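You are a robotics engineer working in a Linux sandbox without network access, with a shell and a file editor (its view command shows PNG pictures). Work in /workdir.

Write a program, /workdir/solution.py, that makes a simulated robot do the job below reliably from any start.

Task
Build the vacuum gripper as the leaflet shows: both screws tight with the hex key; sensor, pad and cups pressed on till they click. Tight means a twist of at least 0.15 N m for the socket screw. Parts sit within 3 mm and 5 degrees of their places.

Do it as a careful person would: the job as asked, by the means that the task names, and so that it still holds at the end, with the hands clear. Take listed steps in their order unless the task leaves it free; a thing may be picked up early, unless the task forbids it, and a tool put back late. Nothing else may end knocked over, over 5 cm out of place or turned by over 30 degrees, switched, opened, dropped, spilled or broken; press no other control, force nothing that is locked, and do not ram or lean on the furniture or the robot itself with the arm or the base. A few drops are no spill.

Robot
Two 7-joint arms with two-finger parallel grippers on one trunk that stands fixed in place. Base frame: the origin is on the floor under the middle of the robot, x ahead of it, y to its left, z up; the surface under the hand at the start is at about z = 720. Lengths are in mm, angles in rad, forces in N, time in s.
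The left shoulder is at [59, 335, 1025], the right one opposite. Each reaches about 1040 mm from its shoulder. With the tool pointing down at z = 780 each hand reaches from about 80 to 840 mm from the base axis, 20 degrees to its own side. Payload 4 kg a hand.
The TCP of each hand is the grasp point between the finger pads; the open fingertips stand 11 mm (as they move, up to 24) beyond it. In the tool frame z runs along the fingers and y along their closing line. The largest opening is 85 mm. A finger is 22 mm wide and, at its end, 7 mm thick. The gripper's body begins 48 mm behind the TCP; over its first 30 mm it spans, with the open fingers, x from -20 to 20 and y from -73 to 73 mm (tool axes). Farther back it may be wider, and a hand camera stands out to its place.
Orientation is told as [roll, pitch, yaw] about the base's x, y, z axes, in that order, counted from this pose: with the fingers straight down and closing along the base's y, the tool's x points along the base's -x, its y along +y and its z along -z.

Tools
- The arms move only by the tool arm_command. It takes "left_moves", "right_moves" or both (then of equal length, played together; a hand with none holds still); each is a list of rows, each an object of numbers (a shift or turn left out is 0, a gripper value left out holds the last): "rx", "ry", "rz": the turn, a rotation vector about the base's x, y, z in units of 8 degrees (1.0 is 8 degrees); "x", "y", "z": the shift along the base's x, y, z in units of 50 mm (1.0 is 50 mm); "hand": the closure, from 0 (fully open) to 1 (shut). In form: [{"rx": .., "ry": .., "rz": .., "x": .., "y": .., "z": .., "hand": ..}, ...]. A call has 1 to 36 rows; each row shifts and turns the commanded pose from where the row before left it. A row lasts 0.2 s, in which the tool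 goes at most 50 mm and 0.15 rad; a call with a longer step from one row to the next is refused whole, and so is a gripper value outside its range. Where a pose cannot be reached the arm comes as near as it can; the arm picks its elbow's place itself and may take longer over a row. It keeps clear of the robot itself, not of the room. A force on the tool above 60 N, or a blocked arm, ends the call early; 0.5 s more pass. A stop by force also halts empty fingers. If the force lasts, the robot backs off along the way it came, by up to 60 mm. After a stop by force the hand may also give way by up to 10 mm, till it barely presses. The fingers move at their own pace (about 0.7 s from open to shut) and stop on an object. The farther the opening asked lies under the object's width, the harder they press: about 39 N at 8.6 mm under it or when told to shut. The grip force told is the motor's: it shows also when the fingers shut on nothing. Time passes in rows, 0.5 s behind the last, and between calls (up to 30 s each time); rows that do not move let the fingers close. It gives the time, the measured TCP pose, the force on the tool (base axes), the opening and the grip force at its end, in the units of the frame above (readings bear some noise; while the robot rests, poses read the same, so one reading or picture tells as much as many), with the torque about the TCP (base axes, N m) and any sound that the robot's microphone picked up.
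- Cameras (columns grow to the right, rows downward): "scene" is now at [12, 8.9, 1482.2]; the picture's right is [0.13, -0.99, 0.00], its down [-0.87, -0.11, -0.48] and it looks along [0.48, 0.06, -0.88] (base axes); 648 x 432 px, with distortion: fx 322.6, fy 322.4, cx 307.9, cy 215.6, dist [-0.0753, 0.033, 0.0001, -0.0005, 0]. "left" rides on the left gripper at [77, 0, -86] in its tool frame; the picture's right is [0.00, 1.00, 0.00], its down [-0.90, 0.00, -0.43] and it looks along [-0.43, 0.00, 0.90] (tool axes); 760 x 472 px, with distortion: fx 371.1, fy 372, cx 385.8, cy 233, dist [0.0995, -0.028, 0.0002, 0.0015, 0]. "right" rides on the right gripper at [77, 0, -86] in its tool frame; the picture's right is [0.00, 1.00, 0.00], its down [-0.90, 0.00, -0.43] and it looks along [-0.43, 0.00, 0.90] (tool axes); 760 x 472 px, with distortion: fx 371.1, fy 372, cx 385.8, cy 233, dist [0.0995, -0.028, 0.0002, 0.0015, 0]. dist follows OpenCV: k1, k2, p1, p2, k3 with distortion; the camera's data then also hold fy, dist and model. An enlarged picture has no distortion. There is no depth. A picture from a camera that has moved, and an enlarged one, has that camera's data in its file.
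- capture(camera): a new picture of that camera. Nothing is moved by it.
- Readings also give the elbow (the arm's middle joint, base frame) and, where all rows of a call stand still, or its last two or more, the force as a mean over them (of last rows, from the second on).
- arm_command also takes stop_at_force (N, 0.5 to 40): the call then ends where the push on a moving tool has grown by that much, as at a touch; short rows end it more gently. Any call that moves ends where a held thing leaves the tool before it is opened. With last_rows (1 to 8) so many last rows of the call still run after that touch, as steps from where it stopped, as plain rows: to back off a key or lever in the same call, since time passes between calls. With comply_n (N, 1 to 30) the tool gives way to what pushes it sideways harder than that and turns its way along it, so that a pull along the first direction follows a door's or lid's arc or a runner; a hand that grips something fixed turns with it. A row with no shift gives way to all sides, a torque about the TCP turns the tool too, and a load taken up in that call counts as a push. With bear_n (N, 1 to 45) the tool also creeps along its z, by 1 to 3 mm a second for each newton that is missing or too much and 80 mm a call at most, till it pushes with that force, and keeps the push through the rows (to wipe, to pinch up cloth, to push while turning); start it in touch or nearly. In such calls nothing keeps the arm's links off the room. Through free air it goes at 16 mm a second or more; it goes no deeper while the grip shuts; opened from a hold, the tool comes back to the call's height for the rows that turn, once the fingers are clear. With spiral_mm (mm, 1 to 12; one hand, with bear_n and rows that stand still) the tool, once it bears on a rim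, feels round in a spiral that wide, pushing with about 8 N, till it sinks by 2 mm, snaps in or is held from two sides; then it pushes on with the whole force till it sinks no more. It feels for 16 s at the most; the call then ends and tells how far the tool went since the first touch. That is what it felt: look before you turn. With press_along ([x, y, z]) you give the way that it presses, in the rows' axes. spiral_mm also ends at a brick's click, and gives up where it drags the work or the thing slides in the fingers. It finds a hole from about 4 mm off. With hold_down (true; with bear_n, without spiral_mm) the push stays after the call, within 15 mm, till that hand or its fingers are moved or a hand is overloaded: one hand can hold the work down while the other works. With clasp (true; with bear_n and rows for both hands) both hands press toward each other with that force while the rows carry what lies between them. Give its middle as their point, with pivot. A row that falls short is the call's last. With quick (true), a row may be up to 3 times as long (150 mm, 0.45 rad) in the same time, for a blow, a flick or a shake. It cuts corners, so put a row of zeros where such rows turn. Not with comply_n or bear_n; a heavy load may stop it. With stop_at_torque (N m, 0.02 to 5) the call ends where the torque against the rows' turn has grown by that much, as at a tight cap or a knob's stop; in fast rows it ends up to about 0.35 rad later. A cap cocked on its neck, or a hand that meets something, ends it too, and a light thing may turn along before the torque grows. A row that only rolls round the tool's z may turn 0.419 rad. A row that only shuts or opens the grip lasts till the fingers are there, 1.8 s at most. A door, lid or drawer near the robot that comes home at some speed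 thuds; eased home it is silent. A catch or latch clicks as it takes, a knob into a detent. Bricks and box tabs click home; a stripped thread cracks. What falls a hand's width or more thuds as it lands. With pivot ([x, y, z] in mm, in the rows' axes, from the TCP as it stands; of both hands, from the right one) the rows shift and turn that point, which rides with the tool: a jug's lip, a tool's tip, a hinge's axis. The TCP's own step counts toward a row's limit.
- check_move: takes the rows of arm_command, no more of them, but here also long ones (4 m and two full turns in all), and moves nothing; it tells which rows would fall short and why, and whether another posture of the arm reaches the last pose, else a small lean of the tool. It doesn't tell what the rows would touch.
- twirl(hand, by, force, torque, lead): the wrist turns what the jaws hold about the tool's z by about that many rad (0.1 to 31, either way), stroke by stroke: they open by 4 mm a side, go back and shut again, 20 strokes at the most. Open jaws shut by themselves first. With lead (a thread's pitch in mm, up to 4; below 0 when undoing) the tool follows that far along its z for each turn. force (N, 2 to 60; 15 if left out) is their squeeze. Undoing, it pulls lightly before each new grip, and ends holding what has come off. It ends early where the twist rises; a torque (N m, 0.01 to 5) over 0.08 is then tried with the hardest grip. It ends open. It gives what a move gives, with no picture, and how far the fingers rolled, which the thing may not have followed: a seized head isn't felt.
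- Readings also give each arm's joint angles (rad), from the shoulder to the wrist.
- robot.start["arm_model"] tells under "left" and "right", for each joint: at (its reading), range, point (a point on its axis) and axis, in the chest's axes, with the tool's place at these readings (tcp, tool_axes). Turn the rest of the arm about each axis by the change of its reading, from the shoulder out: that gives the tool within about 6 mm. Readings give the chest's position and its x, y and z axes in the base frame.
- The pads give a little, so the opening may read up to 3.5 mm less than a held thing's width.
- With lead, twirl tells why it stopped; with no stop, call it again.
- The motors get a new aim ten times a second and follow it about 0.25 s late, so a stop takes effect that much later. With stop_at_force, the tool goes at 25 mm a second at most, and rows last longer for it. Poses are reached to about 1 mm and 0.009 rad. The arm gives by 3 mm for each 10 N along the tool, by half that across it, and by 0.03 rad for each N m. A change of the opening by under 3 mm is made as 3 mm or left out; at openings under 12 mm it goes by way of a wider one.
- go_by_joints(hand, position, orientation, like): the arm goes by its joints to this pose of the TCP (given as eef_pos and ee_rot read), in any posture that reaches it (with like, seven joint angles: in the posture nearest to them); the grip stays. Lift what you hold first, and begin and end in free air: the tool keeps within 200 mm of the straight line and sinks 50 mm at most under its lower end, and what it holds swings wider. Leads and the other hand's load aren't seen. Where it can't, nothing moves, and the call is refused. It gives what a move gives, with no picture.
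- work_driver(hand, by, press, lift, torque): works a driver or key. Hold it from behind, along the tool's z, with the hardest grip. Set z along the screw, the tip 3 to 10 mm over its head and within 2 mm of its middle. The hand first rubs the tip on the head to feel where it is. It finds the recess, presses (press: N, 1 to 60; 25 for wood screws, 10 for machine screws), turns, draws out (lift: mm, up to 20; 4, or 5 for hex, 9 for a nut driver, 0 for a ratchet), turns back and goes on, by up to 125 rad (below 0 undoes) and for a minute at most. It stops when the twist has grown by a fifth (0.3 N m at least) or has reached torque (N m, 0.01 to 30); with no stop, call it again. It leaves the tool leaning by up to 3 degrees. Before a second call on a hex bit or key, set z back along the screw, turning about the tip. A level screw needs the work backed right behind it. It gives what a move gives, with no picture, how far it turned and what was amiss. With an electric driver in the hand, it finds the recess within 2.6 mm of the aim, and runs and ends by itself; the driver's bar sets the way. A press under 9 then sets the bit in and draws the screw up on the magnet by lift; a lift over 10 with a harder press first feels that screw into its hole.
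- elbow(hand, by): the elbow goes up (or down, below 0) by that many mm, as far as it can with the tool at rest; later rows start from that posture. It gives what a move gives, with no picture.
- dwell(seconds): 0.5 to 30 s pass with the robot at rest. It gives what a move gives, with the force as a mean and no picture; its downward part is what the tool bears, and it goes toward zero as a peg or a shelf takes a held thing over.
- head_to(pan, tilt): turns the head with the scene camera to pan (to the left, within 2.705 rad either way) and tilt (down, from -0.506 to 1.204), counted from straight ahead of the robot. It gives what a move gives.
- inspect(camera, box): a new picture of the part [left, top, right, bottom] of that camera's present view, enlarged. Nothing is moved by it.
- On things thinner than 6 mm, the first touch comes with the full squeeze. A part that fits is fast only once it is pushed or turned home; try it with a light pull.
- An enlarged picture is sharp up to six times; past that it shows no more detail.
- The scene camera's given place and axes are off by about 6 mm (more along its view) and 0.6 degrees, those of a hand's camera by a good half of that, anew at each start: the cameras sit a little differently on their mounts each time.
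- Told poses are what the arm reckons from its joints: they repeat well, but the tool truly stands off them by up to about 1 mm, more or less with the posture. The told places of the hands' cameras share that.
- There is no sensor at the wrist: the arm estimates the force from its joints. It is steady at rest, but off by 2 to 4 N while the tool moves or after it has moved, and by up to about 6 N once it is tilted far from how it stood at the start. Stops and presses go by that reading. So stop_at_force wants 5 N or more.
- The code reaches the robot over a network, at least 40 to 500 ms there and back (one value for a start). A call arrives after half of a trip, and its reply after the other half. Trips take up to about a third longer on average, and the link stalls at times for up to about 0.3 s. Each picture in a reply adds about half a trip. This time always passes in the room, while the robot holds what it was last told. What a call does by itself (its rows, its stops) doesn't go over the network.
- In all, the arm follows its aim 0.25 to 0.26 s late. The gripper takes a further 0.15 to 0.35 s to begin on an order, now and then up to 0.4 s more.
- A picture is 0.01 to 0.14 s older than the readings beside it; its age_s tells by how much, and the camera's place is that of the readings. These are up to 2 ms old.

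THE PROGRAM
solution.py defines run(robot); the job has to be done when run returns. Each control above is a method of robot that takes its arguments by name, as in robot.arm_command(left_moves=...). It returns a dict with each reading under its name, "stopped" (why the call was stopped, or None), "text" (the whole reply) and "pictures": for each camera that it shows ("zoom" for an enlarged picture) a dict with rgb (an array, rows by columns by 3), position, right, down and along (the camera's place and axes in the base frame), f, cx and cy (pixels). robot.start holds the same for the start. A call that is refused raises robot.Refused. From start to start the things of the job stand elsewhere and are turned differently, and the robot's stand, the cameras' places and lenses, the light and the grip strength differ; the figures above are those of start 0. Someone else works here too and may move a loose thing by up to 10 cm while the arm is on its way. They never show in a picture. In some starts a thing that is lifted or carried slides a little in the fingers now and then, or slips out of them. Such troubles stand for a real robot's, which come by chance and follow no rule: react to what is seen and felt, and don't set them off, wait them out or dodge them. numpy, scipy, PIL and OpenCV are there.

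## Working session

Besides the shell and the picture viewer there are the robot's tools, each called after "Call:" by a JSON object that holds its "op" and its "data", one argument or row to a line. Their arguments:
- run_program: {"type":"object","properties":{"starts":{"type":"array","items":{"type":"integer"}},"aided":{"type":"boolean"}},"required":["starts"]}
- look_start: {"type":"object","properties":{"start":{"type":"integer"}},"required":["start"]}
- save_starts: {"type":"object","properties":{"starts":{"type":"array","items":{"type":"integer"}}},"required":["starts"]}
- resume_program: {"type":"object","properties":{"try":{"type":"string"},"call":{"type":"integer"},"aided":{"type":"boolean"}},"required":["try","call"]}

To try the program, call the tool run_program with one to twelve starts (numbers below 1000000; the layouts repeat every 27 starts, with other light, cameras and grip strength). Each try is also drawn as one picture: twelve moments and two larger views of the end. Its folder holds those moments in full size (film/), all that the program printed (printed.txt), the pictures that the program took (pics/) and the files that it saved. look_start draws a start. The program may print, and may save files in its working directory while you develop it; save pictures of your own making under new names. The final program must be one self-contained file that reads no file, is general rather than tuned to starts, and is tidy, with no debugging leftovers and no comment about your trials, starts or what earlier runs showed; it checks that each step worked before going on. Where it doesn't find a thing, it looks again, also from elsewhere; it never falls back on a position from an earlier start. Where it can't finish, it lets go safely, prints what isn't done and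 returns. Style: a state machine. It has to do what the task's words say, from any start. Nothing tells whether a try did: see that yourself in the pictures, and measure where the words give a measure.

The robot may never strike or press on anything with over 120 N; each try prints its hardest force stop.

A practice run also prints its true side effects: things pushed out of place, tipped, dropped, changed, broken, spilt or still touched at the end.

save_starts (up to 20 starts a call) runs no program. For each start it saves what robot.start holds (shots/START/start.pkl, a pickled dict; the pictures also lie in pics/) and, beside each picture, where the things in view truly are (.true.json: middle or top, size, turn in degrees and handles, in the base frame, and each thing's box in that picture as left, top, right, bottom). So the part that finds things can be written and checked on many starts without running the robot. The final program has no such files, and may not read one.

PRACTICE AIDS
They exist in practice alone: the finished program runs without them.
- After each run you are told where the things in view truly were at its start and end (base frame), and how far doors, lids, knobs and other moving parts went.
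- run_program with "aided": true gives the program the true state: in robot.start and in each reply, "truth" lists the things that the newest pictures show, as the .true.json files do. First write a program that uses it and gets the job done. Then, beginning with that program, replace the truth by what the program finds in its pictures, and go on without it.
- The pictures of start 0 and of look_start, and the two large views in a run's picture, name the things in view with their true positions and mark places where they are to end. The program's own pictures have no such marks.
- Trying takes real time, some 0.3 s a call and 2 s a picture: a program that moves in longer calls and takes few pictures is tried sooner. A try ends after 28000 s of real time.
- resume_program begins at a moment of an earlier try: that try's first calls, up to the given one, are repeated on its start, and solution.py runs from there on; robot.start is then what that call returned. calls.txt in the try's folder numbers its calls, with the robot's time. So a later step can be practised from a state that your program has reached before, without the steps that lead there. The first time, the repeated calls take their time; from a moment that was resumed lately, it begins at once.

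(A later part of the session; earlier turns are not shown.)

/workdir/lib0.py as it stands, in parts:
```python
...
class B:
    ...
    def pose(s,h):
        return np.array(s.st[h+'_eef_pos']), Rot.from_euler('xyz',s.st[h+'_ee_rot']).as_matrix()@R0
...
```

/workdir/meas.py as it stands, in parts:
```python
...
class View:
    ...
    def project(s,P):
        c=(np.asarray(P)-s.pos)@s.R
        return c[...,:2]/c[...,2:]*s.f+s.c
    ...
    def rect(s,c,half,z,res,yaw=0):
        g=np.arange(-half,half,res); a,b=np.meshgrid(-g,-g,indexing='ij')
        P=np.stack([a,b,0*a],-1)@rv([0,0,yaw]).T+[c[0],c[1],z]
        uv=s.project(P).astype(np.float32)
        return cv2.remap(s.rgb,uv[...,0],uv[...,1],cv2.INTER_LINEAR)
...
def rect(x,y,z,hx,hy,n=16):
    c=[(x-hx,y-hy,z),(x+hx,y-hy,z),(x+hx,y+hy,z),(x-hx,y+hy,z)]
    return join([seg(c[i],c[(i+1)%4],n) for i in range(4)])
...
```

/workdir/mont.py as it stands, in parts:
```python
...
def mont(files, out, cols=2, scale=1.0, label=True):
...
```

```bash
cd /workdir && cat m1.py m2.py m3.py; cat mont.py last.sh; ls runs; ls shots/0 shots/0/pics
```

```text
from meas import *
from mont import mont
A=pickle.load(open('runs/005_start0/shots.pkl','rb')); B=pickle.load(open('runs/006_start0/shots.pkl','rb'))
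def stand(g,e):
    l=[rect(0,0,g['h'],g['bx'],g['by']),circle(g['hx'],0,g['h'],g['hr'],20),circle(-g['hx'],0,g['h'],g['hr'],20),
       circle(0,g['py'],g['ph'],g['r1'],12),circle(0,-g['py'],g['ph'],g['r2'],12),rect(0,0,8,g['fx'],g['fy'],10)]
    l+=[limbs(0,g['py'],g['h']+1,g['ph']-2,g['p1'],e,4),limbs(0,-g['py'],g['h']+1,g['ph']-2,g['p2'],e,4)]
    l+=[circle(a*g['sx'],b*g['sy'],g['sh'],g['sr'],10) for a in (1,-1) for b in (1,-1)]
    return join(l)
g=dict(x=645,y=-31,z=720,yaw=0,h=44,bx=31,by=38,hx=21,hr=4.2,py=27,ph=57,r1=2,r2=3.5,p1=3,p2=4.5,fx=50,fy=60,sx=41,sy=51,sh=9,sr=3.5)
VL=[View(p) for p in A[:8]]; VR=[View(p) for p in B[:7]]
cal={'left':np.zeros(6),'right':np.zeros(6)}
g,cal,ims=fit(VL,stand,g,['x','y','yaw','h'],cal,[16,16,12,10,8,6,4])
g,cal,ims=fit(VL,stand,g,[k for k in g if k not in('z','bx','by')],cal,[8,6,5,4,3,3,3])
g2,cal,ims2=fit(VR,stand,g,['x','y','yaw'],cal,[16,16,12,10,8,6,4])
g2,cal,ims2=fit(VR,stand,g2,[k for k in g if k not in('z','bx','by')],cal,[6,5,4,3,3,3])
mont([ims[1],ims[5],ims2[1],ims2[5]],'v/a.png',2,0.85)
pickle.dump(cal,open('cal0.pkl','wb'))
def plate(g,e):
    l=[circle(g['hx'],0,g['t'],g['hr'],16),circle(-g['hx'],0,g['t'],g['hr'],16),circle(0,g['py'],g['t'],g['r1'],16),circle(0,-g['py'],g['t'],g['r2'],16),
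       circle(0,-g['ry_'],g['rh'],g['ri'],16),circle(0,-g['ry_'],g['rh'],g['ro'],16),limbs(0,0,g['t']+1,g['bh']-1,g['br'],e),circle(0,0,g['gh'],g['gt'],16),limbs(0,0,g['bh']+3,g['gh']-1.5,g['gr'],e,4)]
    for s in (1,-1):
        l+=[seg((s*g['bx'],-22,g['t']),(s*g['bx'],22,g['t']))]
        for t in (1,-1):
            x,y=s*g['sx'],t*g['sy']
            l+=[circle(x,y,g['sh'],g['st'],14),limbs(x,y,g['t']+2,g['sh']-2,g['sr'],e),circle(x,y,g['t']-0.5,g['er'],16)]
    l+=[seg((-16,g['by'],g['t']),(16,g['by'],g['t']))]
    return join(l)
g=dict(x=476.1,y=-10.3,z=720,yaw=np.radians(155),t=6,hx=21,hr=4.7,py=27,r1=3.7,r2=5,ry_=53,rh=6,ri=6.2,ro=11,bh=18,br=9,gh=27,gt=4,gr=5,bx=31,by=38,sx=52,sy=52,sh=41,st=3,sr=4,er=9.5)
V=[View(p) for p in A[8:12]]
g,_,ims=fit(V,plate,g,['x','y','yaw'],cal,[10,8,6,4],False)
g,_,ims=fit(V,plate,g,[k for k in g if k!='z'],cal,[6,6,5,4,3,3,2,2],False)
mont(ims,'v/b.png',2,0.85)
import json,glob
V=[]
for n in ('007','009','011'):
    p=json.load(open(f'runs/004_start0/pics/{n}_zoom.json')); p['rgb']=cv2.imread(f'runs/004_start0/pics/{n}_zoom.png')[...,::-1].copy(); p['hand']='left'; V.append(View(p))
g,_,ims=fit(V[1:],plate,g,['x','y','z'],cal,[10,8,6,4],False)
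g,_,ims=fit(V[1:],plate,g,['bh','br','gh','gt','gr','sh','st','sr'],cal,[8,6,6,4,4],False)
mont(ims,'v/c.png',2,0.85)
mont(['v/b.png','v/c.png'],'v/b.png',1,1,False); im=cv2.imread('v/b.png'); cv2.imwrite('v/b.png',im[:1205])

from meas import *
from mont import mont
B=pickle.load(open('runs/006_start0/shots.pkl','rb')); cal=pickle.load(open('cal0.pkl','rb'))
def grid(im,c,half,res,step=10):
    im=im[...,::-1].copy()
    for k in range(-int(half//step),int(half//step)+1):
        p=int(round((half-k*step)/res))
        cv2.line(im,(p,0),(p,6),(0,255,255)); cv2.line(im,(0,p),(6,p),(0,255,255))
        if k%2==0:
            cv2.putText(im,str(int(c[1]+k*step)),(p-10,18),0,0.35,(0,255,255)); cv2.putText(im,str(int(c[0]+k*step)),(8,p+3),0,0.35,(0,255,255))
    return im
V=lambda i:View(B[i],cal[B[i]['hand']])
def two(i,j,c,h,z):
    res=h/240
    return grid(np.clip((V(i).rect(c,h,z,res)*0.65+V(j).rect(c,h,z,res)*0.65),0,255).astype(np.uint8),c,h,res)
if __name__=='__main__':
    ims=[two(25,26,(630,190),120,726),two(10,11,(640,-220),120,726),two(10,11,(640,-220),120,734),two(7,8,(620,-380),100,726),two(7,8,(620,-380),100,756),two(7,8,(620,-380),100,845)]
    mont(ims,'v/a.png',3,1)
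from meas import *
from mont import mont
import json
from scipy.optimize import minimize
B=pickle.load(open('runs/006_start0/shots.pkl','rb')); cal=pickle.load(open('cal0.pkl','rb'))
def L(n,h):
    p=json.load(open(f'runs/004_start0/pics/{n}_zoom.json')); p['rgb']=cv2.imread(f'runs/004_start0/pics/{n}_zoom.png')[...,::-1].copy(); p['hand']=h; return View(p,cal[h])
V=[View(B[i],cal['right']) for i in (7,8,9)]+[L('035','right')]
def green(v):
    r,g,b=cv2.GaussianBlur(v.rgb,(0,0),0.8).astype(float).transpose(2,0,1); return (g>1.25*b)&(g>1.3*r)
M=[green(v) for v in V]
def pts(x):
    cx,cy,yaw,hx,hy,z0,z1,c=x
    P=np.array([[a*(hx-c*(k!=0)),b*(hy-c*(k!=1)),(z1-c*(k!=2)) if t else (z0+c*(k!=2))] for a in(1,-1) for b in (1,-1) for t in (0,1) for k in range(3)])
    return P@rv([0,0,yaw/50]).T+[cx,cy,0]
def cost(x):
    e=0
    for v,m in zip(V,M):
        im=np.zeros(m.shape,np.uint8); cv2.fillConvexPoly(im,cv2.convexHull((v.project(pts(x))*16).astype(np.int32)),255,cv2.LINE_AA,4); e+=abs(im/255-m).sum()
    return e
x=minimize(cost,[625,-450,0,35,10,808,828,3],method='Powell',options=dict(xtol=0.05,ftol=1e-4)).x; print(np.round(x,1))
ims=[]
for v in V[1::2]:
    im=v.rgb[...,::-1].copy(); cv2.polylines(im,[cv2.convexHull(v.project(pts(x)).astype(np.int32))],True,(0,255,255)); ims.append(im)
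# side-on rectified profiles
def side(v,c,half,res):
    d=np.array(c)-v.pos; d[2]=0; d/=np.linalg.norm(d); s=np.cross([0,0,1],d)
    g=np.arange(-half,half,res); a,b=np.meshgrid(-g,g,indexing='ij'); uv=v.project(np.array(c)+a[...,None]*[0,0,1]+b[...,None]*s).astype(np.float32)
    return cv2.remap(v.rgb,uv[...,0],uv[...,1],cv2.INTER_LINEAR)[...,::-1]
ims+= [B[i]['rgb'][...,::-1] for i in (27,28,29,32)]
mont(ims,'v/a.png',3,0.6)
import sys, cv2, numpy as np
def mont(files, out, cols=2, scale=1.0, label=True):
    ims=[cv2.imread(f) if isinstance(f,str) else f for f in files]
    ims=[cv2.resize(i,None,fx=scale,fy=scale,interpolation=cv2.INTER_AREA if scale<1 else cv2.INTER_CUBIC) for i in ims]
    h=max(i.shape[0] for i in ims); w=max(i.shape[1] for i in ims)
    rows=(len(ims)+cols-1)//cols
    M=np.zeros((rows*h,cols*w,3),np.uint8)
    for k,i in enumerate(ims):
        M[k//cols*h:k//cols*h+i.shape[0],k%cols*w:k%cols*w+i.shape[1]]=i
        if label and isinstance(files[k],str):
            cv2.putText(M,'/'.join(files[k].split('/')[-3:]).replace('pics/','').replace('.png',''),(k%cols*w+3,k//cols*h+12),cv2.FONT_HERSHEY_SIMPLEX,0.4,(0,255,255),1)
    cv2.imwrite(out,M)
if __name__=='__main__':
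    mont(sys.argv[4:],sys.argv[1],int(sys.argv[2]),float(sys.argv[3]))
#!/bin/bash
# montage of the saved shots of the newest run
D=$(ls -d runs/* | tail -1); python3 - "$D" "${1:-3}" "${2:-0.6}" <<'PY'
import sys,pickle
from mont import mont
S=pickle.load(open(sys.argv[1]+'/shots.pkl','rb'))
mont([s['rgb'][...,::-1] for s in S],'v/a.png',int(sys.argv[2]),float(sys.argv[3]))
PY
echo $D; tail -1 $D/calls.txt | cut -c1-150
002_start0
003_start0
004_start0
005_start0
006_start0
007_start0
008_start0
009_start0
010_start0
011_start0
012_start0
shots/0:
pics
start.pkl

shots/0/pics:
000_left.json
000_left.png
000_left.true.json
000_right.json
000_right.png
000_right.true.json
000_scene.json
000_scene.png
000_scene.true.json
```

View /workdir/start0/pics/000_scene.png

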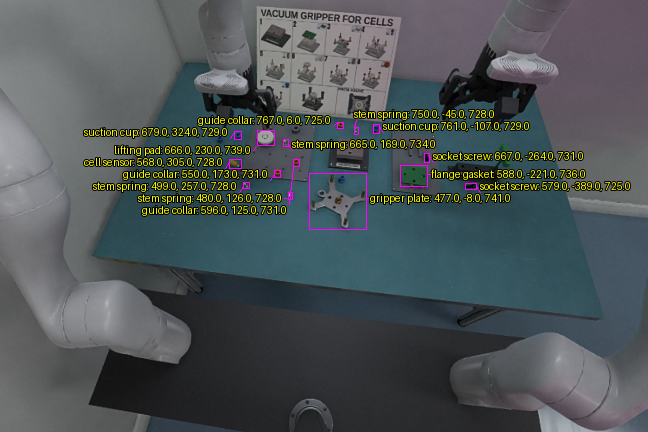

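```bash
cd /workdir && cat shots/3/pics/000_scene.true.json | head -c 5000; echo; python3 mont.py v/a.png 3 0.8 shots/{1,2,3,4,5,6,7,8,9}/pics/000_scene.png; nproc; free -g
```

```text
{"time_s": 0.0, "things": [{"name": "flange gasket", "centre": [525.0, -280.0, 736.0], "size": [76.0, 62.0, 4.0], "yaw": -90.0, "tilt": 0, "foot_top_z": [734.0, 738.0], "box": [387, 186, 418, 207]}, {"name": "gripper plate", "centre": [625.0, -223.0, 750.0], "size": [126.0, 122.0, 41.0], "yaw": 32.0, "tilt": 7, "foot_top_z": [719.0, 781.0], "box": [349, 141, 407, 193]}, {"name": "stem spring", "centre": [582.0, 91.0, 734.0], "size": [14.0, 14.0, 16.0], "yaw": -19.0, "tilt": 0, "foot_top_z": [726.0, 742.0], "box": [265, 179, 271, 186]}, {"name": "guide collar", "centre": [712.0, 44.0, 728.0], "size": [18.0, 18.0, 10.0], "yaw": -92.0, "tilt": 26, "foot_top_z": [720.0, 737.0], "box": [282, 147, 288, 152]}, {"name": "stem spring", "centre": [568.0, 279.0, 728.0], "size": [14.0, 14.0, 16.0], "yaw": -35.0, "tilt": 0, "foot_top_z": [720.0, 736.0], "box": [198, 187, 204, 193]}, {"name": "guide collar", "centre": [641.0, 30.0, 729.0], "size": [18.0, 18.0, 10.0], "yaw": -177.0, "tilt": 31, "foot_top_z": [720.0, 738.0], "box": [287, 163, 293, 170]}, {"name": "stem spring", "centre": [506.0, -20.0, 728.0], "size": [14.0, 14.0, 16.0], "yaw": -177.0, "tilt": 0, "foot_top_z": [720.0, 736.0], "box": [305, 202, 311, 209]}, {"name": "guide collar", "centre": [493.0, -133.0, 725.0], "size": [18.0, 18.0, 10.0], "yaw": -109.0, "tilt": 0, "foot_top_z": [720.0, 730.0], "box": [346, 206, 353, 213]}, {"name": "stem spring", "centre": [549.0, 126.0, 734.0], "size": [14.0, 14.0, 16.0], "yaw": 153.0, "tilt": 0, "foot_top_z": [726.0, 742.0], "box": [252, 189, 257, 196]}, {"name": "guide collar", "centre": [587.0, 157.0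, 731.0], "size": [18.0, 18.0, 10.0], "yaw": -162.0, "tilt": 0, "foot_top_z": [726.0, 736.0], "box": [242, 178, 248, 186]}, {"name": "lifting pad", "centre": [723.0, 210.0, 737.0], "size": [52.0, 52.0, 27.0], "yaw": -88.0, "tilt": 50, "foot_top_z": [708.0, 765.0], "box": [222, 141, 239, 150]}, {"name": "cell sensor", "centre": [484.0, 18.0, 728.0], "size": [16.0, 16.0, 34.0], "yaw": -176.0, "tilt": 90, "foot_top_z": [720.0, 736.0], "box": [291, 207, 297, 220]}, {"name": "socket screw", "centre": [654.0, -512.0, 725.0], "size": [13.0, 13.0, 30.0], "yaw": -10.0, "tilt": 81, "foot_top_z": [717.0, 734.0], "box": [467, 158, 472, 167]}, {"name": "socket screw", "centre": [489.0, -370.0, 725.0], "size": [13.0, 13.0, 30.0], "yaw": 172.0, "tilt": 81, "foot_top_z": [715.0, 735.0], "box": [431, 204, 442, 212]}, {"name": "suction cup", "centre": [373.0, 52.0, 729.0], "size": [21.0, 20.0, 19.0], "yaw": -155.0, "tilt": 0, "foot_top_z": [720.0, 739.0], "box": [276, 245, 285, 255]}, {"name": "suction cup", "centre": [529.0, 83.0, 735.0], "size": [21.0, 20.0, 19.0], "yaw": 46.0, "tilt": 0, "foot_top_z": [726.0, 745.0], "box": [265, 193, 273, 202]}]}
2
               total        used        free      shared  buff/cache   available
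Mem:               3           0           3           0           0           3
Swap:              0           0           0
```

View /workdir/v/a.png

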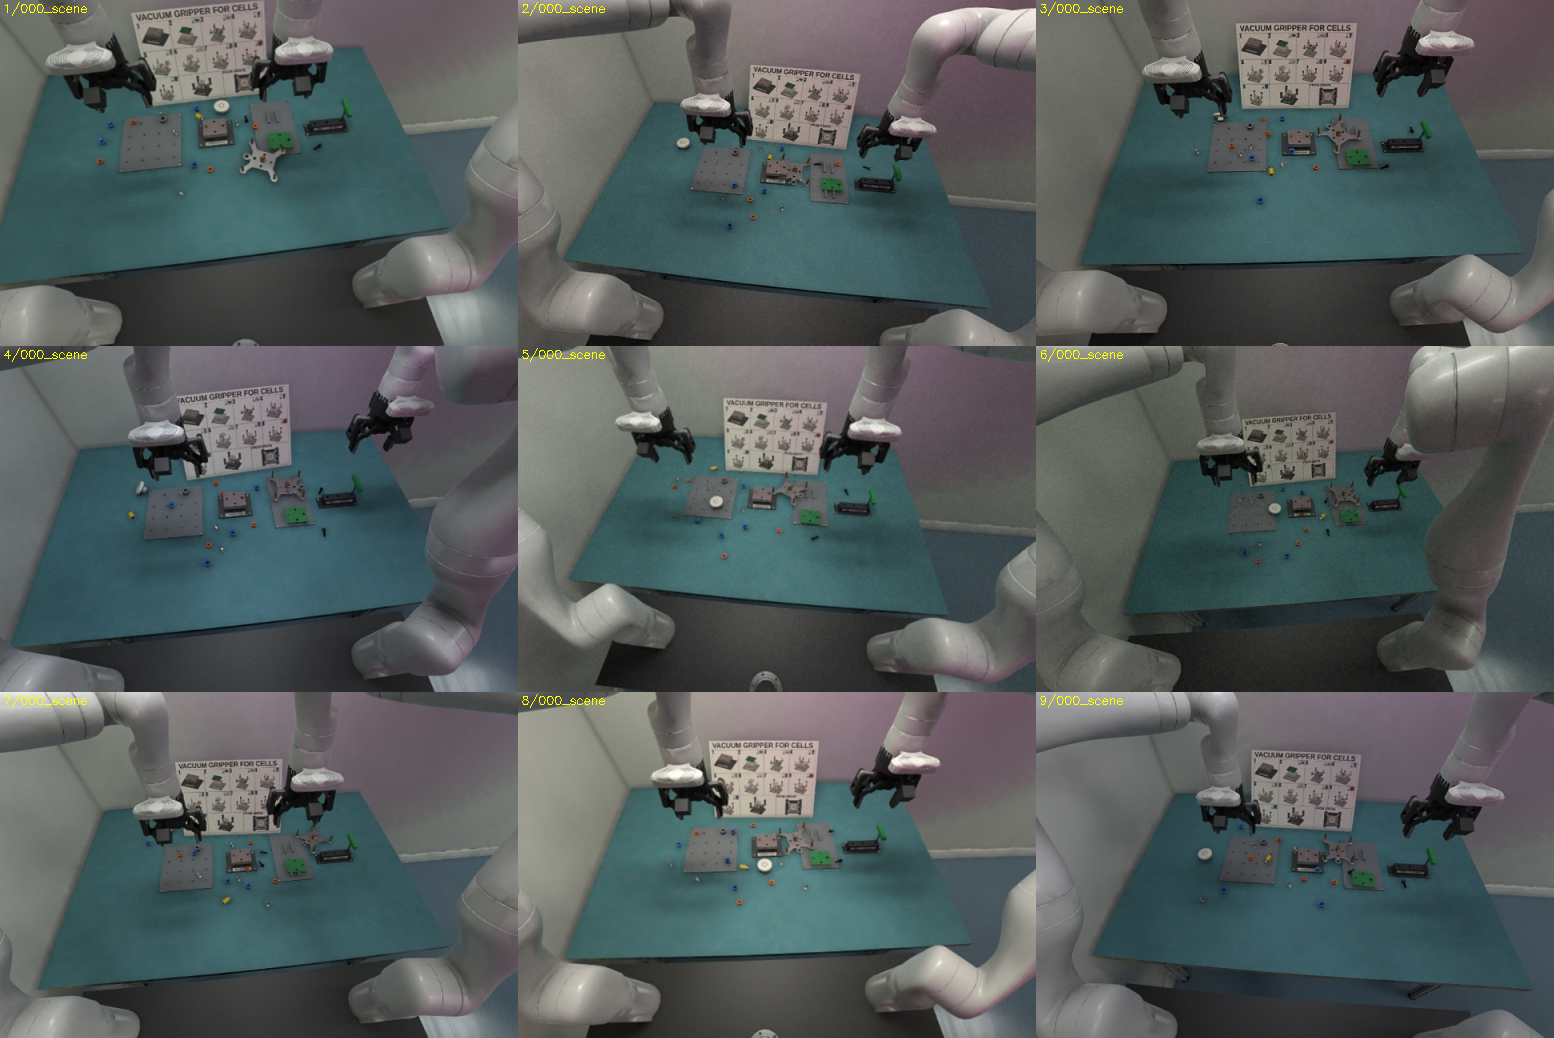

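```bash
cd /workdir && df -h . | tail -1 && du -sh runs && cat > t1.py <<'EOF'
import numpy as np, cv2, pickle
from meas import View, rv
from mont import mont
FIX=[(0,215,110,100),(0,-200,110,70),(0,0,50,60),(-20,-375,23,75)]
def layout(v):
    res=3.; xs=np.arange(250,1050,res); ys=np.arange(-800,800,res)
    X,Y=np.meshgrid(xs,ys,indexing='ij'); uv=v.project(np.stack([X,Y,0*X+724],-1)).astype(np.float32)
    im=cv2.remap(v.rgb,uv[...,0],uv[...,1],cv2.INTER_LINEAR).astype(np.float32)+5
    t=np.log(im[...,0])-0.5*np.log(im[...,1]*im[...,2])
    lo=np.percentile(t,25); f=np.clip((t-lo)/0.4,0,1)
    best=None
    a,b=np.meshgrid(np.arange(-180,181,res),np.arange(-510,511,res),indexing='ij')
    for yaw in np.radians(np.arange(-15,15.1,0.5)):
        u,w=a*np.cos(yaw)+b*np.sin(yaw),-a*np.sin(yaw)+b*np.cos(yaw)
        d=np.min([np.maximum(abs(u-x)-hx,abs(w-y)-hy) for x,y,hx,hy in FIX],0)
        T=(-np.clip(d/3,-1,1)*(abs(d)<18)).astype(np.float32); T[T<0]*=-T[T>0].sum()/T[T<0].sum()
        s=cv2.matchTemplate(f,T,cv2.TM_CCORR)/T[T>0].sum(); i,j=np.unravel_index(s.argmax(),s.shape)
        if best is None or s[i,j]>best[0]: best=(s[i,j],xs[i]+180,ys[j]+510,yaw)
    return best,im
ims=[];L={}
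for k in range(20):
    S=pickle.load(open(f'shots/{k}/start.pkl','rb')); v=View(S['pictures']['scene'])
    (s,x,y,yaw),im=layout(v); L[k]=(x,y,yaw)
    d=[np.hypot(x+21*np.cos(yaw)-59,y+21*np.sin(yaw)-sy) for sy in (335,-335)]
    print(k,round(s,2),x,y,round(np.degrees(yaw),1),'far hole dist',np.round(d),'chest',S['chest position'] if 'chest position' in S else '', S['left_elbow'],S['right_elbow'],S['left_eef_pos'],S['right_eef_pos'])
    r=v.rect((x,y),520,724,2.,yaw)[130:400,:,::-1].copy()
    for fx,fy,hx,hy in FIX: cv2.rectangle(r,(int(260-(fy+hy)/2),int(130-(fx+hx)/2)),(int(260-(fy-hy)/2),int(130-(fx-hx)/2)),(0,255,255))
    ims.append(r)
mont(ims,'v/a.png',4,0.9); pickle.dump(L,open('layout_rough.pkl','wb'))
print(S.keys()); print(S['arm_model']['left'])
EOF
OMP_NUM_THREADS=1 python3 t1.py
```

```text
/dev/vda        252G  1.7G   80G   2% /
204M	runs
0 0.77 649.0 -32.0 0.5 far hole dist [713. 682.] chest [0.1, -0.1, 1024.8] [253.1, 383.0, 1395.0] [246.9, -437.0, 1386.2] [498.6, 215.6, 980.3] [489.2, -237.3, 1060.0]
1 0.74 589.0 16.0 0.0 far hole dist [637. 653.] chest [-0.1, 0.2, 1024.7] [156.1, 338.9, 1434.1] [200.0, -345.1, 1421.1] [422.5, 179.9, 1078.4] [435.6, -146.7, 1048.3]
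2 0.73 586.0 22.0 0.5 far hole dist [631. 654.] chest [0.0, 0.0, 1024.5] [188.9, 338.9, 1425.1] [226.0, -417.9, 1401.1] [434.0, 151.6, 1056.1] [479.5, -256.3, 1000.7]
3 0.71 604.0 -77.0 -0.5 far hole dist [700. 622.] chest [0.1, -0.0, 1024.9] [181.1, 342.1, 1428.0] [213.0, -474.1, 1390.1] [431.8, 159.7, 1063.7] [463.3, -283.7, 1084.3]
4 0.76 607.0 -29.0 0.5 far hole dist [675. 646.] chest [0.1, -0.2, 1024.7] [210.2, 299.1, 1417.0] [217.2, -250.8, 1406.9] [448.3, 100.7, 1056.8] [500.7, -376.6, 1045.3]
5 0.68 610.0 67.0 0.5 far hole dist [632. 699.] chest [0.1, -0.0, 1024.8] [194.1, 481.1, 1394.3] [190.8, -351.0, 1424.2] [452.2, 301.4, 1061.8] [433.4, -153.3, 1087.4]
6 0.71 637.0 -128.0 1.0 far hole dist [757. 634.] chest [0.2, 0.2, 1024.8] [211.0, 287.2, 1414.9] [213.9, -204.2, 1396.1] [451.5, 85.6, 1086.1] [484.4, -351.7, 1019.8]
7 0.73 592.0 -35.0 1.5 far hole dist [666. 630.] chest [0.0, 0.0, 1024.9] [212.0, 333.0, 1416.9] [184.0, -353.0, 1426.0] [441.7, 128.7, 1042.8] [430.8, -160.8, 1088.4]
8 0.69 604.0 -32.0 0.5 far hole dist [674. 642.] chest [-0.1, -0.1, 1024.6] [189.1, 323.1, 1425.0] [212.1, -493.0, 1381.8] [438.3, 138.4, 1068.6] [456.5, -294.8, 1073.4]
9 0.71 637.0 -44.0 0.5 far hole dist [709. 666.] chest [-0.1, 0.0, 1024.8] [258.1, 347.2, 1396.0] [216.1, -478.2, 1386.9] [513.1, 180.2, 1008.6] [464.1, -283.5, 1078.9]
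10 0.77 595.0 28.0 1.0 far hole dist [636. 665.] chest [-0.1, -0.2, 1024.7] [195.9, 415.1, 1414.0] [276.9, -354.0, 1383.9] [472.4, 268.9, 1066.2] [517.8, -163.2, 1006.6]
11 0.75 646.0 -80.0 0.5 far hole dist [736. 659.] chest [-0.0, -0.1, 1024.9] [205.0, 320.1, 1419.9] [275.8, -390.1, 1381.2] [443.3, 120.8, 1057.0] [508.2, -193.1, 994.7]
12 0.78 586.0 -71.0 0.5 far hole dist [682. 608.] chest [0.0, 0.1, 1024.9] [286.2, 335.9, 1379.9] [248.0, -437.1, 1385.9] [523.4, 146.2, 988.2] [489.9, -235.1, 1062.9]
13 0.74 598.0 13.0 -0.5 far hole dist [646. 659.] chest [-0.0, 0.1, 1024.7] [196.1, 321.2, 1423.1] [255.1, -389.1, 1392.9] [441.3, 129.7, 1070.2] [503.4, -204.0, 1029.3]
14 0.73 601.0 -32.0 0.5 far hole dist [672. 639.] chest [-0.0, 0.0, 1024.8] [274.1, 360.9, 1386.0] [169.0, -361.0, 1430.1] [512.5, 178.2, 987.1] [423.2, -180.0, 1080.9]
15 0.63 595.0 -86.0 0.5 far hole dist [698. 610.] chest [-0.1, -0.0, 1025.0] [164.9, 249.1, 1423.9] [328.1, -217.0, 1328.1] [375.1, 30.7, 1031.3] [579.4, -403.6, 981.8]
16 0.7 652.0 -83.0 0.5 far hole dist [743. 664.] chest [-0.1, -0.0, 1024.8] [285.1, 313.0, 1380.1] [186.9, -270.0, 1422.1] [530.2, 120.7, 1023.9] [457.9, -428.5, 1086.6]
17 0.73 658.0 -23.0 0.5 far hole dist [716. 694.] chest [-0.1, 0.2, 1024.7] [274.8, 330.0, 1387.0] [238.0, -432.2, 1391.9] [522.3, 152.5, 995.7] [485.9, -243.3, 1035.8]
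18 0.73 595.0 -29.0 0.5 far hole dist [665. 636.] chest [-0.1, -0.0, 1024.8] [184.1, 323.8, 1427.1] [266.1, -490.9, 1354.0] [437.1, 142.4, 1073.2] [533.6, -329.5, 1007.6]
19 0.66 697.0 -74.0 -0.5 far hole dist [776. 709.] chest [-0.1, 0.0, 1024.8] [253.0, 379.0, 1396.0] [157.0, -366.1, 1433.0] [499.9, 212.6, 985.6] [417.5, -193.1, 1083.9]
dict_keys(['stopped', 'text', 'time_s', 'left_eef_pos', 'left_ee_rot', 'left_wrist_force', 'left_wrist_torque', 'left_opening', 'left_grip_force', 'left_joint angles', 'left_elbow', 'right_eef_pos', 'right_ee_rot', 'right_wrist_force', 'right_wrist_torque', 'right_opening', 'right_grip_force', 'right_joint angles', 'right_elbow', 'chest position', 'chest axes', 'head pan, tilt', 'pictures', 'arm_model'])
{'at': [-0.21485, 0.50231, -0.73339, 1.53572, 0.34784, 1.23779, 2.57017], 'range': [[-3.05433, 3.05433], [-2.19911, 2.19911], [-3.05433, 3.05433], [0.03491, 2.53073], [-3.05433, 3.05433], [-2.04204, 2.04204], [-3.05433, 3.05433]], 'point': [[60.0, 330.0, -128.4], [58.9, 335.3, 0.0], [156.5, 363.1, 184.4], [252.8, 379.2, 370.8], [415.8, 267.2, 304.8], [499.9, 212.9, 270.2], [499.8, 212.7, 102.7]], 'axis': [[0.0, 0.0, -1.0], [-0.2132, 0.977, 0.0], [0.4704, 0.1026, 0.8765], [0.4149, 0.8509, -0.3223], [0.7949, -0.5114, -0.3267], [0.541, 0.841, -0.0001], [0.0001, -0.0002, -1.0]], 'slides': [False, False, False, False, False, False, False], 'tcp': [499.8, 212.7, -39.3], 'tool_axes': [[-1.0, 0.0002, -0.0001], [0.0002, 1.0, -0.0002], [0.0001, -0.0002, -1.0]]}
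```

View /workdir/v/a.png

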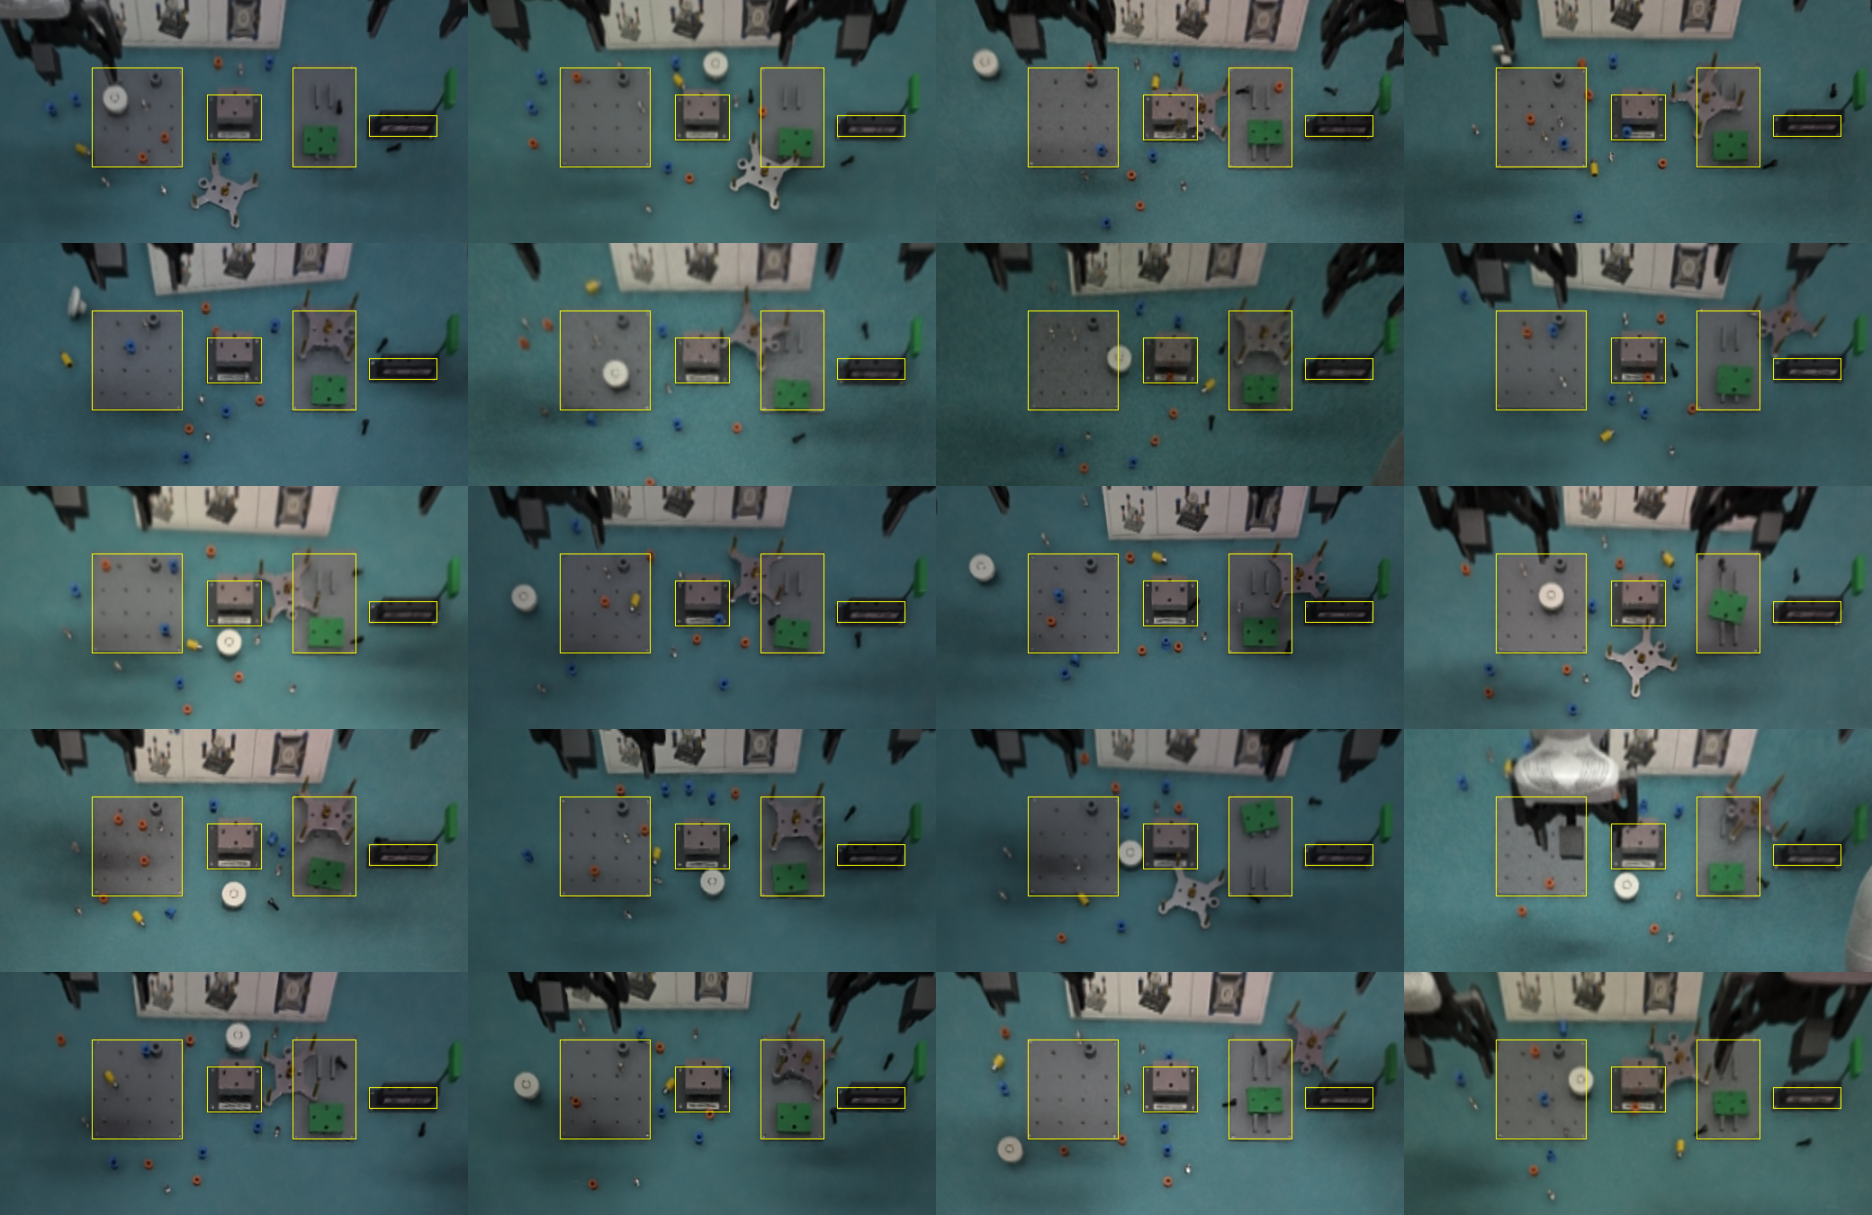

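```bash
cd /workdir
ls runs/004_start0/pics/*.png | wc -l; cat solution.py; python3 - <<'EOF'
import glob,cv2
from mont import mont
F=sorted(glob.glob('runs/004_start0/pics/*_zoom.png'))
print(len(F))
mont(F,'v/a.png',6,0.42)
EOF
```

```text
17
import sys,os,time
sys.path.insert(0,'/workdir')
from lib0 import *
def run(robot):
    b=B(robot); h='left'
    b.upd(robot.arm_command(right_moves=[{}]))
    S=np.array([645.2,-30.6,720])
    def press(h,top,R,name):
        t=np.array(top)+Z*24.1
        b.go(h,t+Z*60,R,hand=1.0);b.go(h,t+Z*10,R,still=2); fine(b,h,t+Z*4,R)
        say(b.go(h,t-Z*5,R,v=2,stop_at_force=6),h)
        for i in range(8):
            F=np.array(b.st[h+'_wrist_force'])
            if F[2]>50: break
            d=np.array([0,0,-2.2])+np.array([F[0],F[1],0])*0.22
            r=b.upd(robot.arm_command(**{h+'_moves':[dict(x=d[0]/100,y=d[1]/100,z=d[2]/100)]*2})); say(r,h)
            if 'snap' in r['text']: break
        say(b.go(h,t+Z*40,R),h); b.go(h,t+Z*40,R)
        truth(robot.capture(camera='scene'),name)
    press('left',[595.2,19.4,823.5],rot(np.pi-0.5),'suction cup')
    b.go('left',[450,300,950],rot(np.pi))
    press('right',[645.2,-83.6,800],rot(np.pi+np.pi/2),'cell sensor')
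    h='right'
    t=np.array([645.2,-83.6,800+24.1]); R=rot(np.pi*1.5)
    b.go(h,t+Z*3,R)
    say(b.upd(robot.arm_command(right_moves=[{}]*8,bear_n=45,press_along=[0,0,-1])),h)
    for i in range(2): say(b.upd(robot.arm_command(right_moves=[{}])),h)
    for i in range(3): say(b.upd(robot.arm_command(right_moves=[{'z':0.1}])),h)
    b.go(h,t+Z*60,R)
14
```

View /workdir/v/a.png

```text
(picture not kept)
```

```bash
cd /workdir && mkdir -p src && cat > src/a_geometry.py <<'EOF'
"""Assembles the vacuum gripper on its stand, in the order of the leaflet.

Lengths are in mm and angles in rad. The program is a state machine (class Job) on top of
  - models of the parts, the fixtures and the hand, made of boxes and cylinders,
  - vision, which fits these models to pictures from the hand cameras,
  - a planner, which chooses collision-free grips and turns parts over by regripping,
  - the arms' moves, with force stops wherever something may be touched.
"""
import itertools
from functools import lru_cache

import cv2
import numpy as np
from scipy.optimize import least_squares
from scipy.spatial.transform import Rotation

TABLE = 720.0
UP = np.array([0.0, 0.0, 1.0])
DOWNWARD = np.diag([-1.0, 1.0, -1.0])


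# ---------------------------------------------------------------------------------------------
# Geometry
# ---------------------------------------------------------------------------------------------

def turn(vector):
    """Rotation matrix (or matrices) of a rotation vector."""
    return Rotation.from_rotvec(vector).as_matrix()


def unit(v):
    v = np.asarray(v, float)
    return v / np.maximum(np.linalg.norm(v, axis=-1, keepdims=True), 1e-9)


def angle(a, b):
    return np.arccos(np.clip((unit(a) * unit(b)).sum(-1), -1, 1))


def wrap(a):
    return (a + np.pi) % (2 * np.pi) - np.pi


def swing(a, b):
    """Rotation vector of the shortest turn that takes direction a to direction b."""
    axis = np.cross(a, b) + [1e-9, 0, 0]
    return unit(axis) * angle(a, b)[..., None]


def heading(a):
    return np.array([np.cos(a), np.sin(a), 0.0])


class Pose:
    """A place and an orientation."""

    def __init__(self, p=(0, 0, 0), R=np.eye(3)):
        self.p, self.R = np.array(p, float), R

    def __call__(self, points):
        return np.asarray(points, float) @ self.R.T + self.p

    def __matmul__(self, other):
        return Pose(self(other.p), self.R @ other.R)

    def __add__(self, shift):
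        return Pose(self.p + shift, self.R)

    def local(self, points):
        return (np.asarray(points, float) - self.p) @ self.R

    def inverse(self):
        return Pose(-self.p @ self.R, self.R.T)

    @property
    def axis(self):
        return self.R[:, 2]

    @property
    def yaw(self):
        return np.arctan2(self.R[1, 0], self.R[0, 0])

    @property
    def tilt(self):
        return float(angle(self.axis, UP))


class Solid:
    """A box or, if round, a cylinder about its own z."""

    def __init__(self, pose, half, round_=False):
        self.pose, self.half, self.round = pose, np.array(half, float), round_

    def moved(self, pose):
        return Solid(pose @ self.pose, self.half, self.round)

    def corners(self, grow=0.0):
        ring = RING[::3] if self.round else np.array([[1, 1, 0], [1, -1, 0], [-1, -1, 0], [-1, 1, 0]])
        return self.pose(np.vstack([ring + UP, ring - UP]) * (self.half + grow))

    def skin(self, step):
        """Points on the surface, at most step apart."""
        ticks = [np.linspace(-1, 1, int(np.ceil(2 * h / step)) + 1) for h in self.half]
        grid = np.stack(np.meshgrid(*ticks), -1).reshape(-1, 3)
        grid = grid[abs(grid).max(1) > 0.999]
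        if self.round:
            grid[:, :2] = unit(grid[:, :2]) * abs(grid[:, :2]).max(1, keepdims=True)
        return self.pose(grid * self.half)

    def hides(self, points, eye):
        """Which of the points this solid hides from the eye."""
        o = self.pose.local(points)
        d = self.pose.local(eye) - o + 1e-9
        half = self.half - 0.35
        t = np.stack([(-half - o) / d, (half - o) / d])
        first, last = t.min(0).max(1), t.max(0).min(1)
        if self.round:
            a, b = (d[:, :2] ** 2).sum(1), (o[:, :2] * d[:, :2]).sum(1)
            root = np.sqrt(np.maximum(b * b - a * ((o[:, :2] ** 2).sum(1) - half[0] ** 2), 0))
            first, last = np.maximum(first, (-b - root) / a), np.minimum(last, (-b + root) / a)
        return (last > np.maximum(first, 0)) & (first < 1)


RING = np.array([heading(a) for a in np.arange(48) * np.pi / 24])


def box(x, y, z0, z1, hx, hy, yaw=0.0):
    return Solid(Pose((x, y, (z0 + z1) / 2), turn(UP * yaw)), (hx, hy, (z1 - z0) / 2))


def post(x, y, z0, z1, r):
    return Solid(Pose((x, y, (z0 + z1) / 2)), (r, r, (z1 - z0) / 2), True)


class Obstacles:
    """A set of solids, arranged for distance queries."""

    def __init__(self, solids):
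        self.p = np.array([s.pose.p for s in solids])
        self.R = np.array([s.pose.R for s in solids])
        self.half = np.array([s.half for s in solids])
        self.round = np.array([s.round for s in solids])
        reach = (abs(self.R) @ self.half[..., None])[..., 0]
        self.low, self.high = self.p - reach, self.p + reach

    def gap(self, points, most=12.0):
        """Least distance of the points from the solids (below 0 inside), up to most."""
        near = ((points.max(0) > self.low - most) & (points.min(0) < self.high + most)).all(1)
        if not near.any():
            return most
        local = (points[None] - self.p[near, None]) @ self.R[near]
        d = abs(local) - self.half[near, None]
        rounds = self.round[near]
        d[rounds, :, 0] = np.hypot(local[rounds, :, 0], local[rounds, :, 1]) - self.half[near][rounds, :1]
        d[rounds, :, 1] = -1e3
        outside = np.maximum(d, 0)
        return min(most, float((np.sqrt((outside * outside).sum(2)) + np.minimum(d.max(2), 0)).min()))


EOF
cat > src/b_hand.py <<'EOF'
# ---------------------------------------------------------------------------------------------
# The hand, in its tool frame
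# ---------------------------------------------------------------------------------------------

STROKE = 85.0


def fingertip(width):
    """How far the fingertips stand beyond the TCP at this opening."""
    return np.sqrt(57.15 ** 2 - (width / 2 - 5.7) ** 2) - 32.7


def link(a, b, half_x, half_thick):
    """A bar of the finger linkage between two points (y, z)."""
    a, b = np.array([0, *a]), np.array([0, *b])
    R = turn([np.arctan2(a[1] - b[1], b[2] - a[2]), 0, 0])
    return Solid(Pose((a + b) / 2, R), (half_x, half_thick, np.linalg.norm(b - a) / 2))


@lru_cache(None)
def hand_solids(width):
    """The hand at this opening: the two finger pads first."""
    h, e, shut = width / 2, fingertip(width), 1 - width / STROKE
    crank = (62 - 7 * shut, -87 + 24 * shut)
    solids = [box(0, s * (h + 3.5), e - 37, e, 11, 3.5) for s in (1, -1)]
    for s in (1, -1):
        solids += [link((s * (h + 5), e - 24), (s * (h + 25), e - 51), 12, 5),
                   link((s * (h + 22), e - 47), (s * crank[0], crank[1]), 13, 7),
                   link((s * (h + 9), e - 40), (s * 13, -77), 19.5, 6)]
    camera = Solid(Pose((82, 0, -97), turn([0, -0.445, 0])), (22, 22, 13))
    return solids + [camera, box(0, 0, -90, -60, 20, 62), box(0, 0, -150, -72, 37, 43),
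                     box(52, 0, -185, -120, 42, 52), post(0, 0, -330, -150, 48)]


@lru_cache(None)
def hand_skin(width):
    """Points on the hand's surface, in three groups: finger pads, linkage, body."""
    solids = hand_solids(width)
    return [np.vstack([s.skin(step) for s in group])
            for group, step in ((solids[:2], 4.5), (solids[2:8], 9), (solids[8:], 22))]


EOF
cat > t2.py <<'EOF'
exec(open('src/a_geometry.py').read()); exec(open('src/b_hand.py').read())
import pickle
from meas import View
from mont import mont
B=pickle.load(open('runs/006_start0/shots.pkl','rb')); cal=pickle.load(open('cal0.pkl','rb'))
print([len(x) for x in hand_skin(20)])
ims=[]
for i,p in enumerate(B):
    if i<12 or i>24: continue
    v=View(p,cal[p['hand']]); im=(255*(v.rgb[...,::-1]/255)**0.6).astype(np.uint8)
    for h in ('left','right'):
        st=p['st']; T=Pose(st[h+'_eef_pos'],Rotation.from_euler('xyz',st[h+'_ee_rot']).as_matrix()@DOWNWARD)
        for s in hand_solids(round(st[h+'_opening'])):
            c=s.moved(T).corners()
            if (((c-v.pos)@v.R)[:,2]<10).any(): continue
            cv2.polylines(im,[cv2.convexHull(v.project(c).astype(np.int32))],True,(0,255,255))
    ims.append(im)
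mont(ims,'v/a.png',4,0.62)
EOF
OMP_NUM_THREADS=1 python3 t2.py
```

```text
[296, 496, 510]
```

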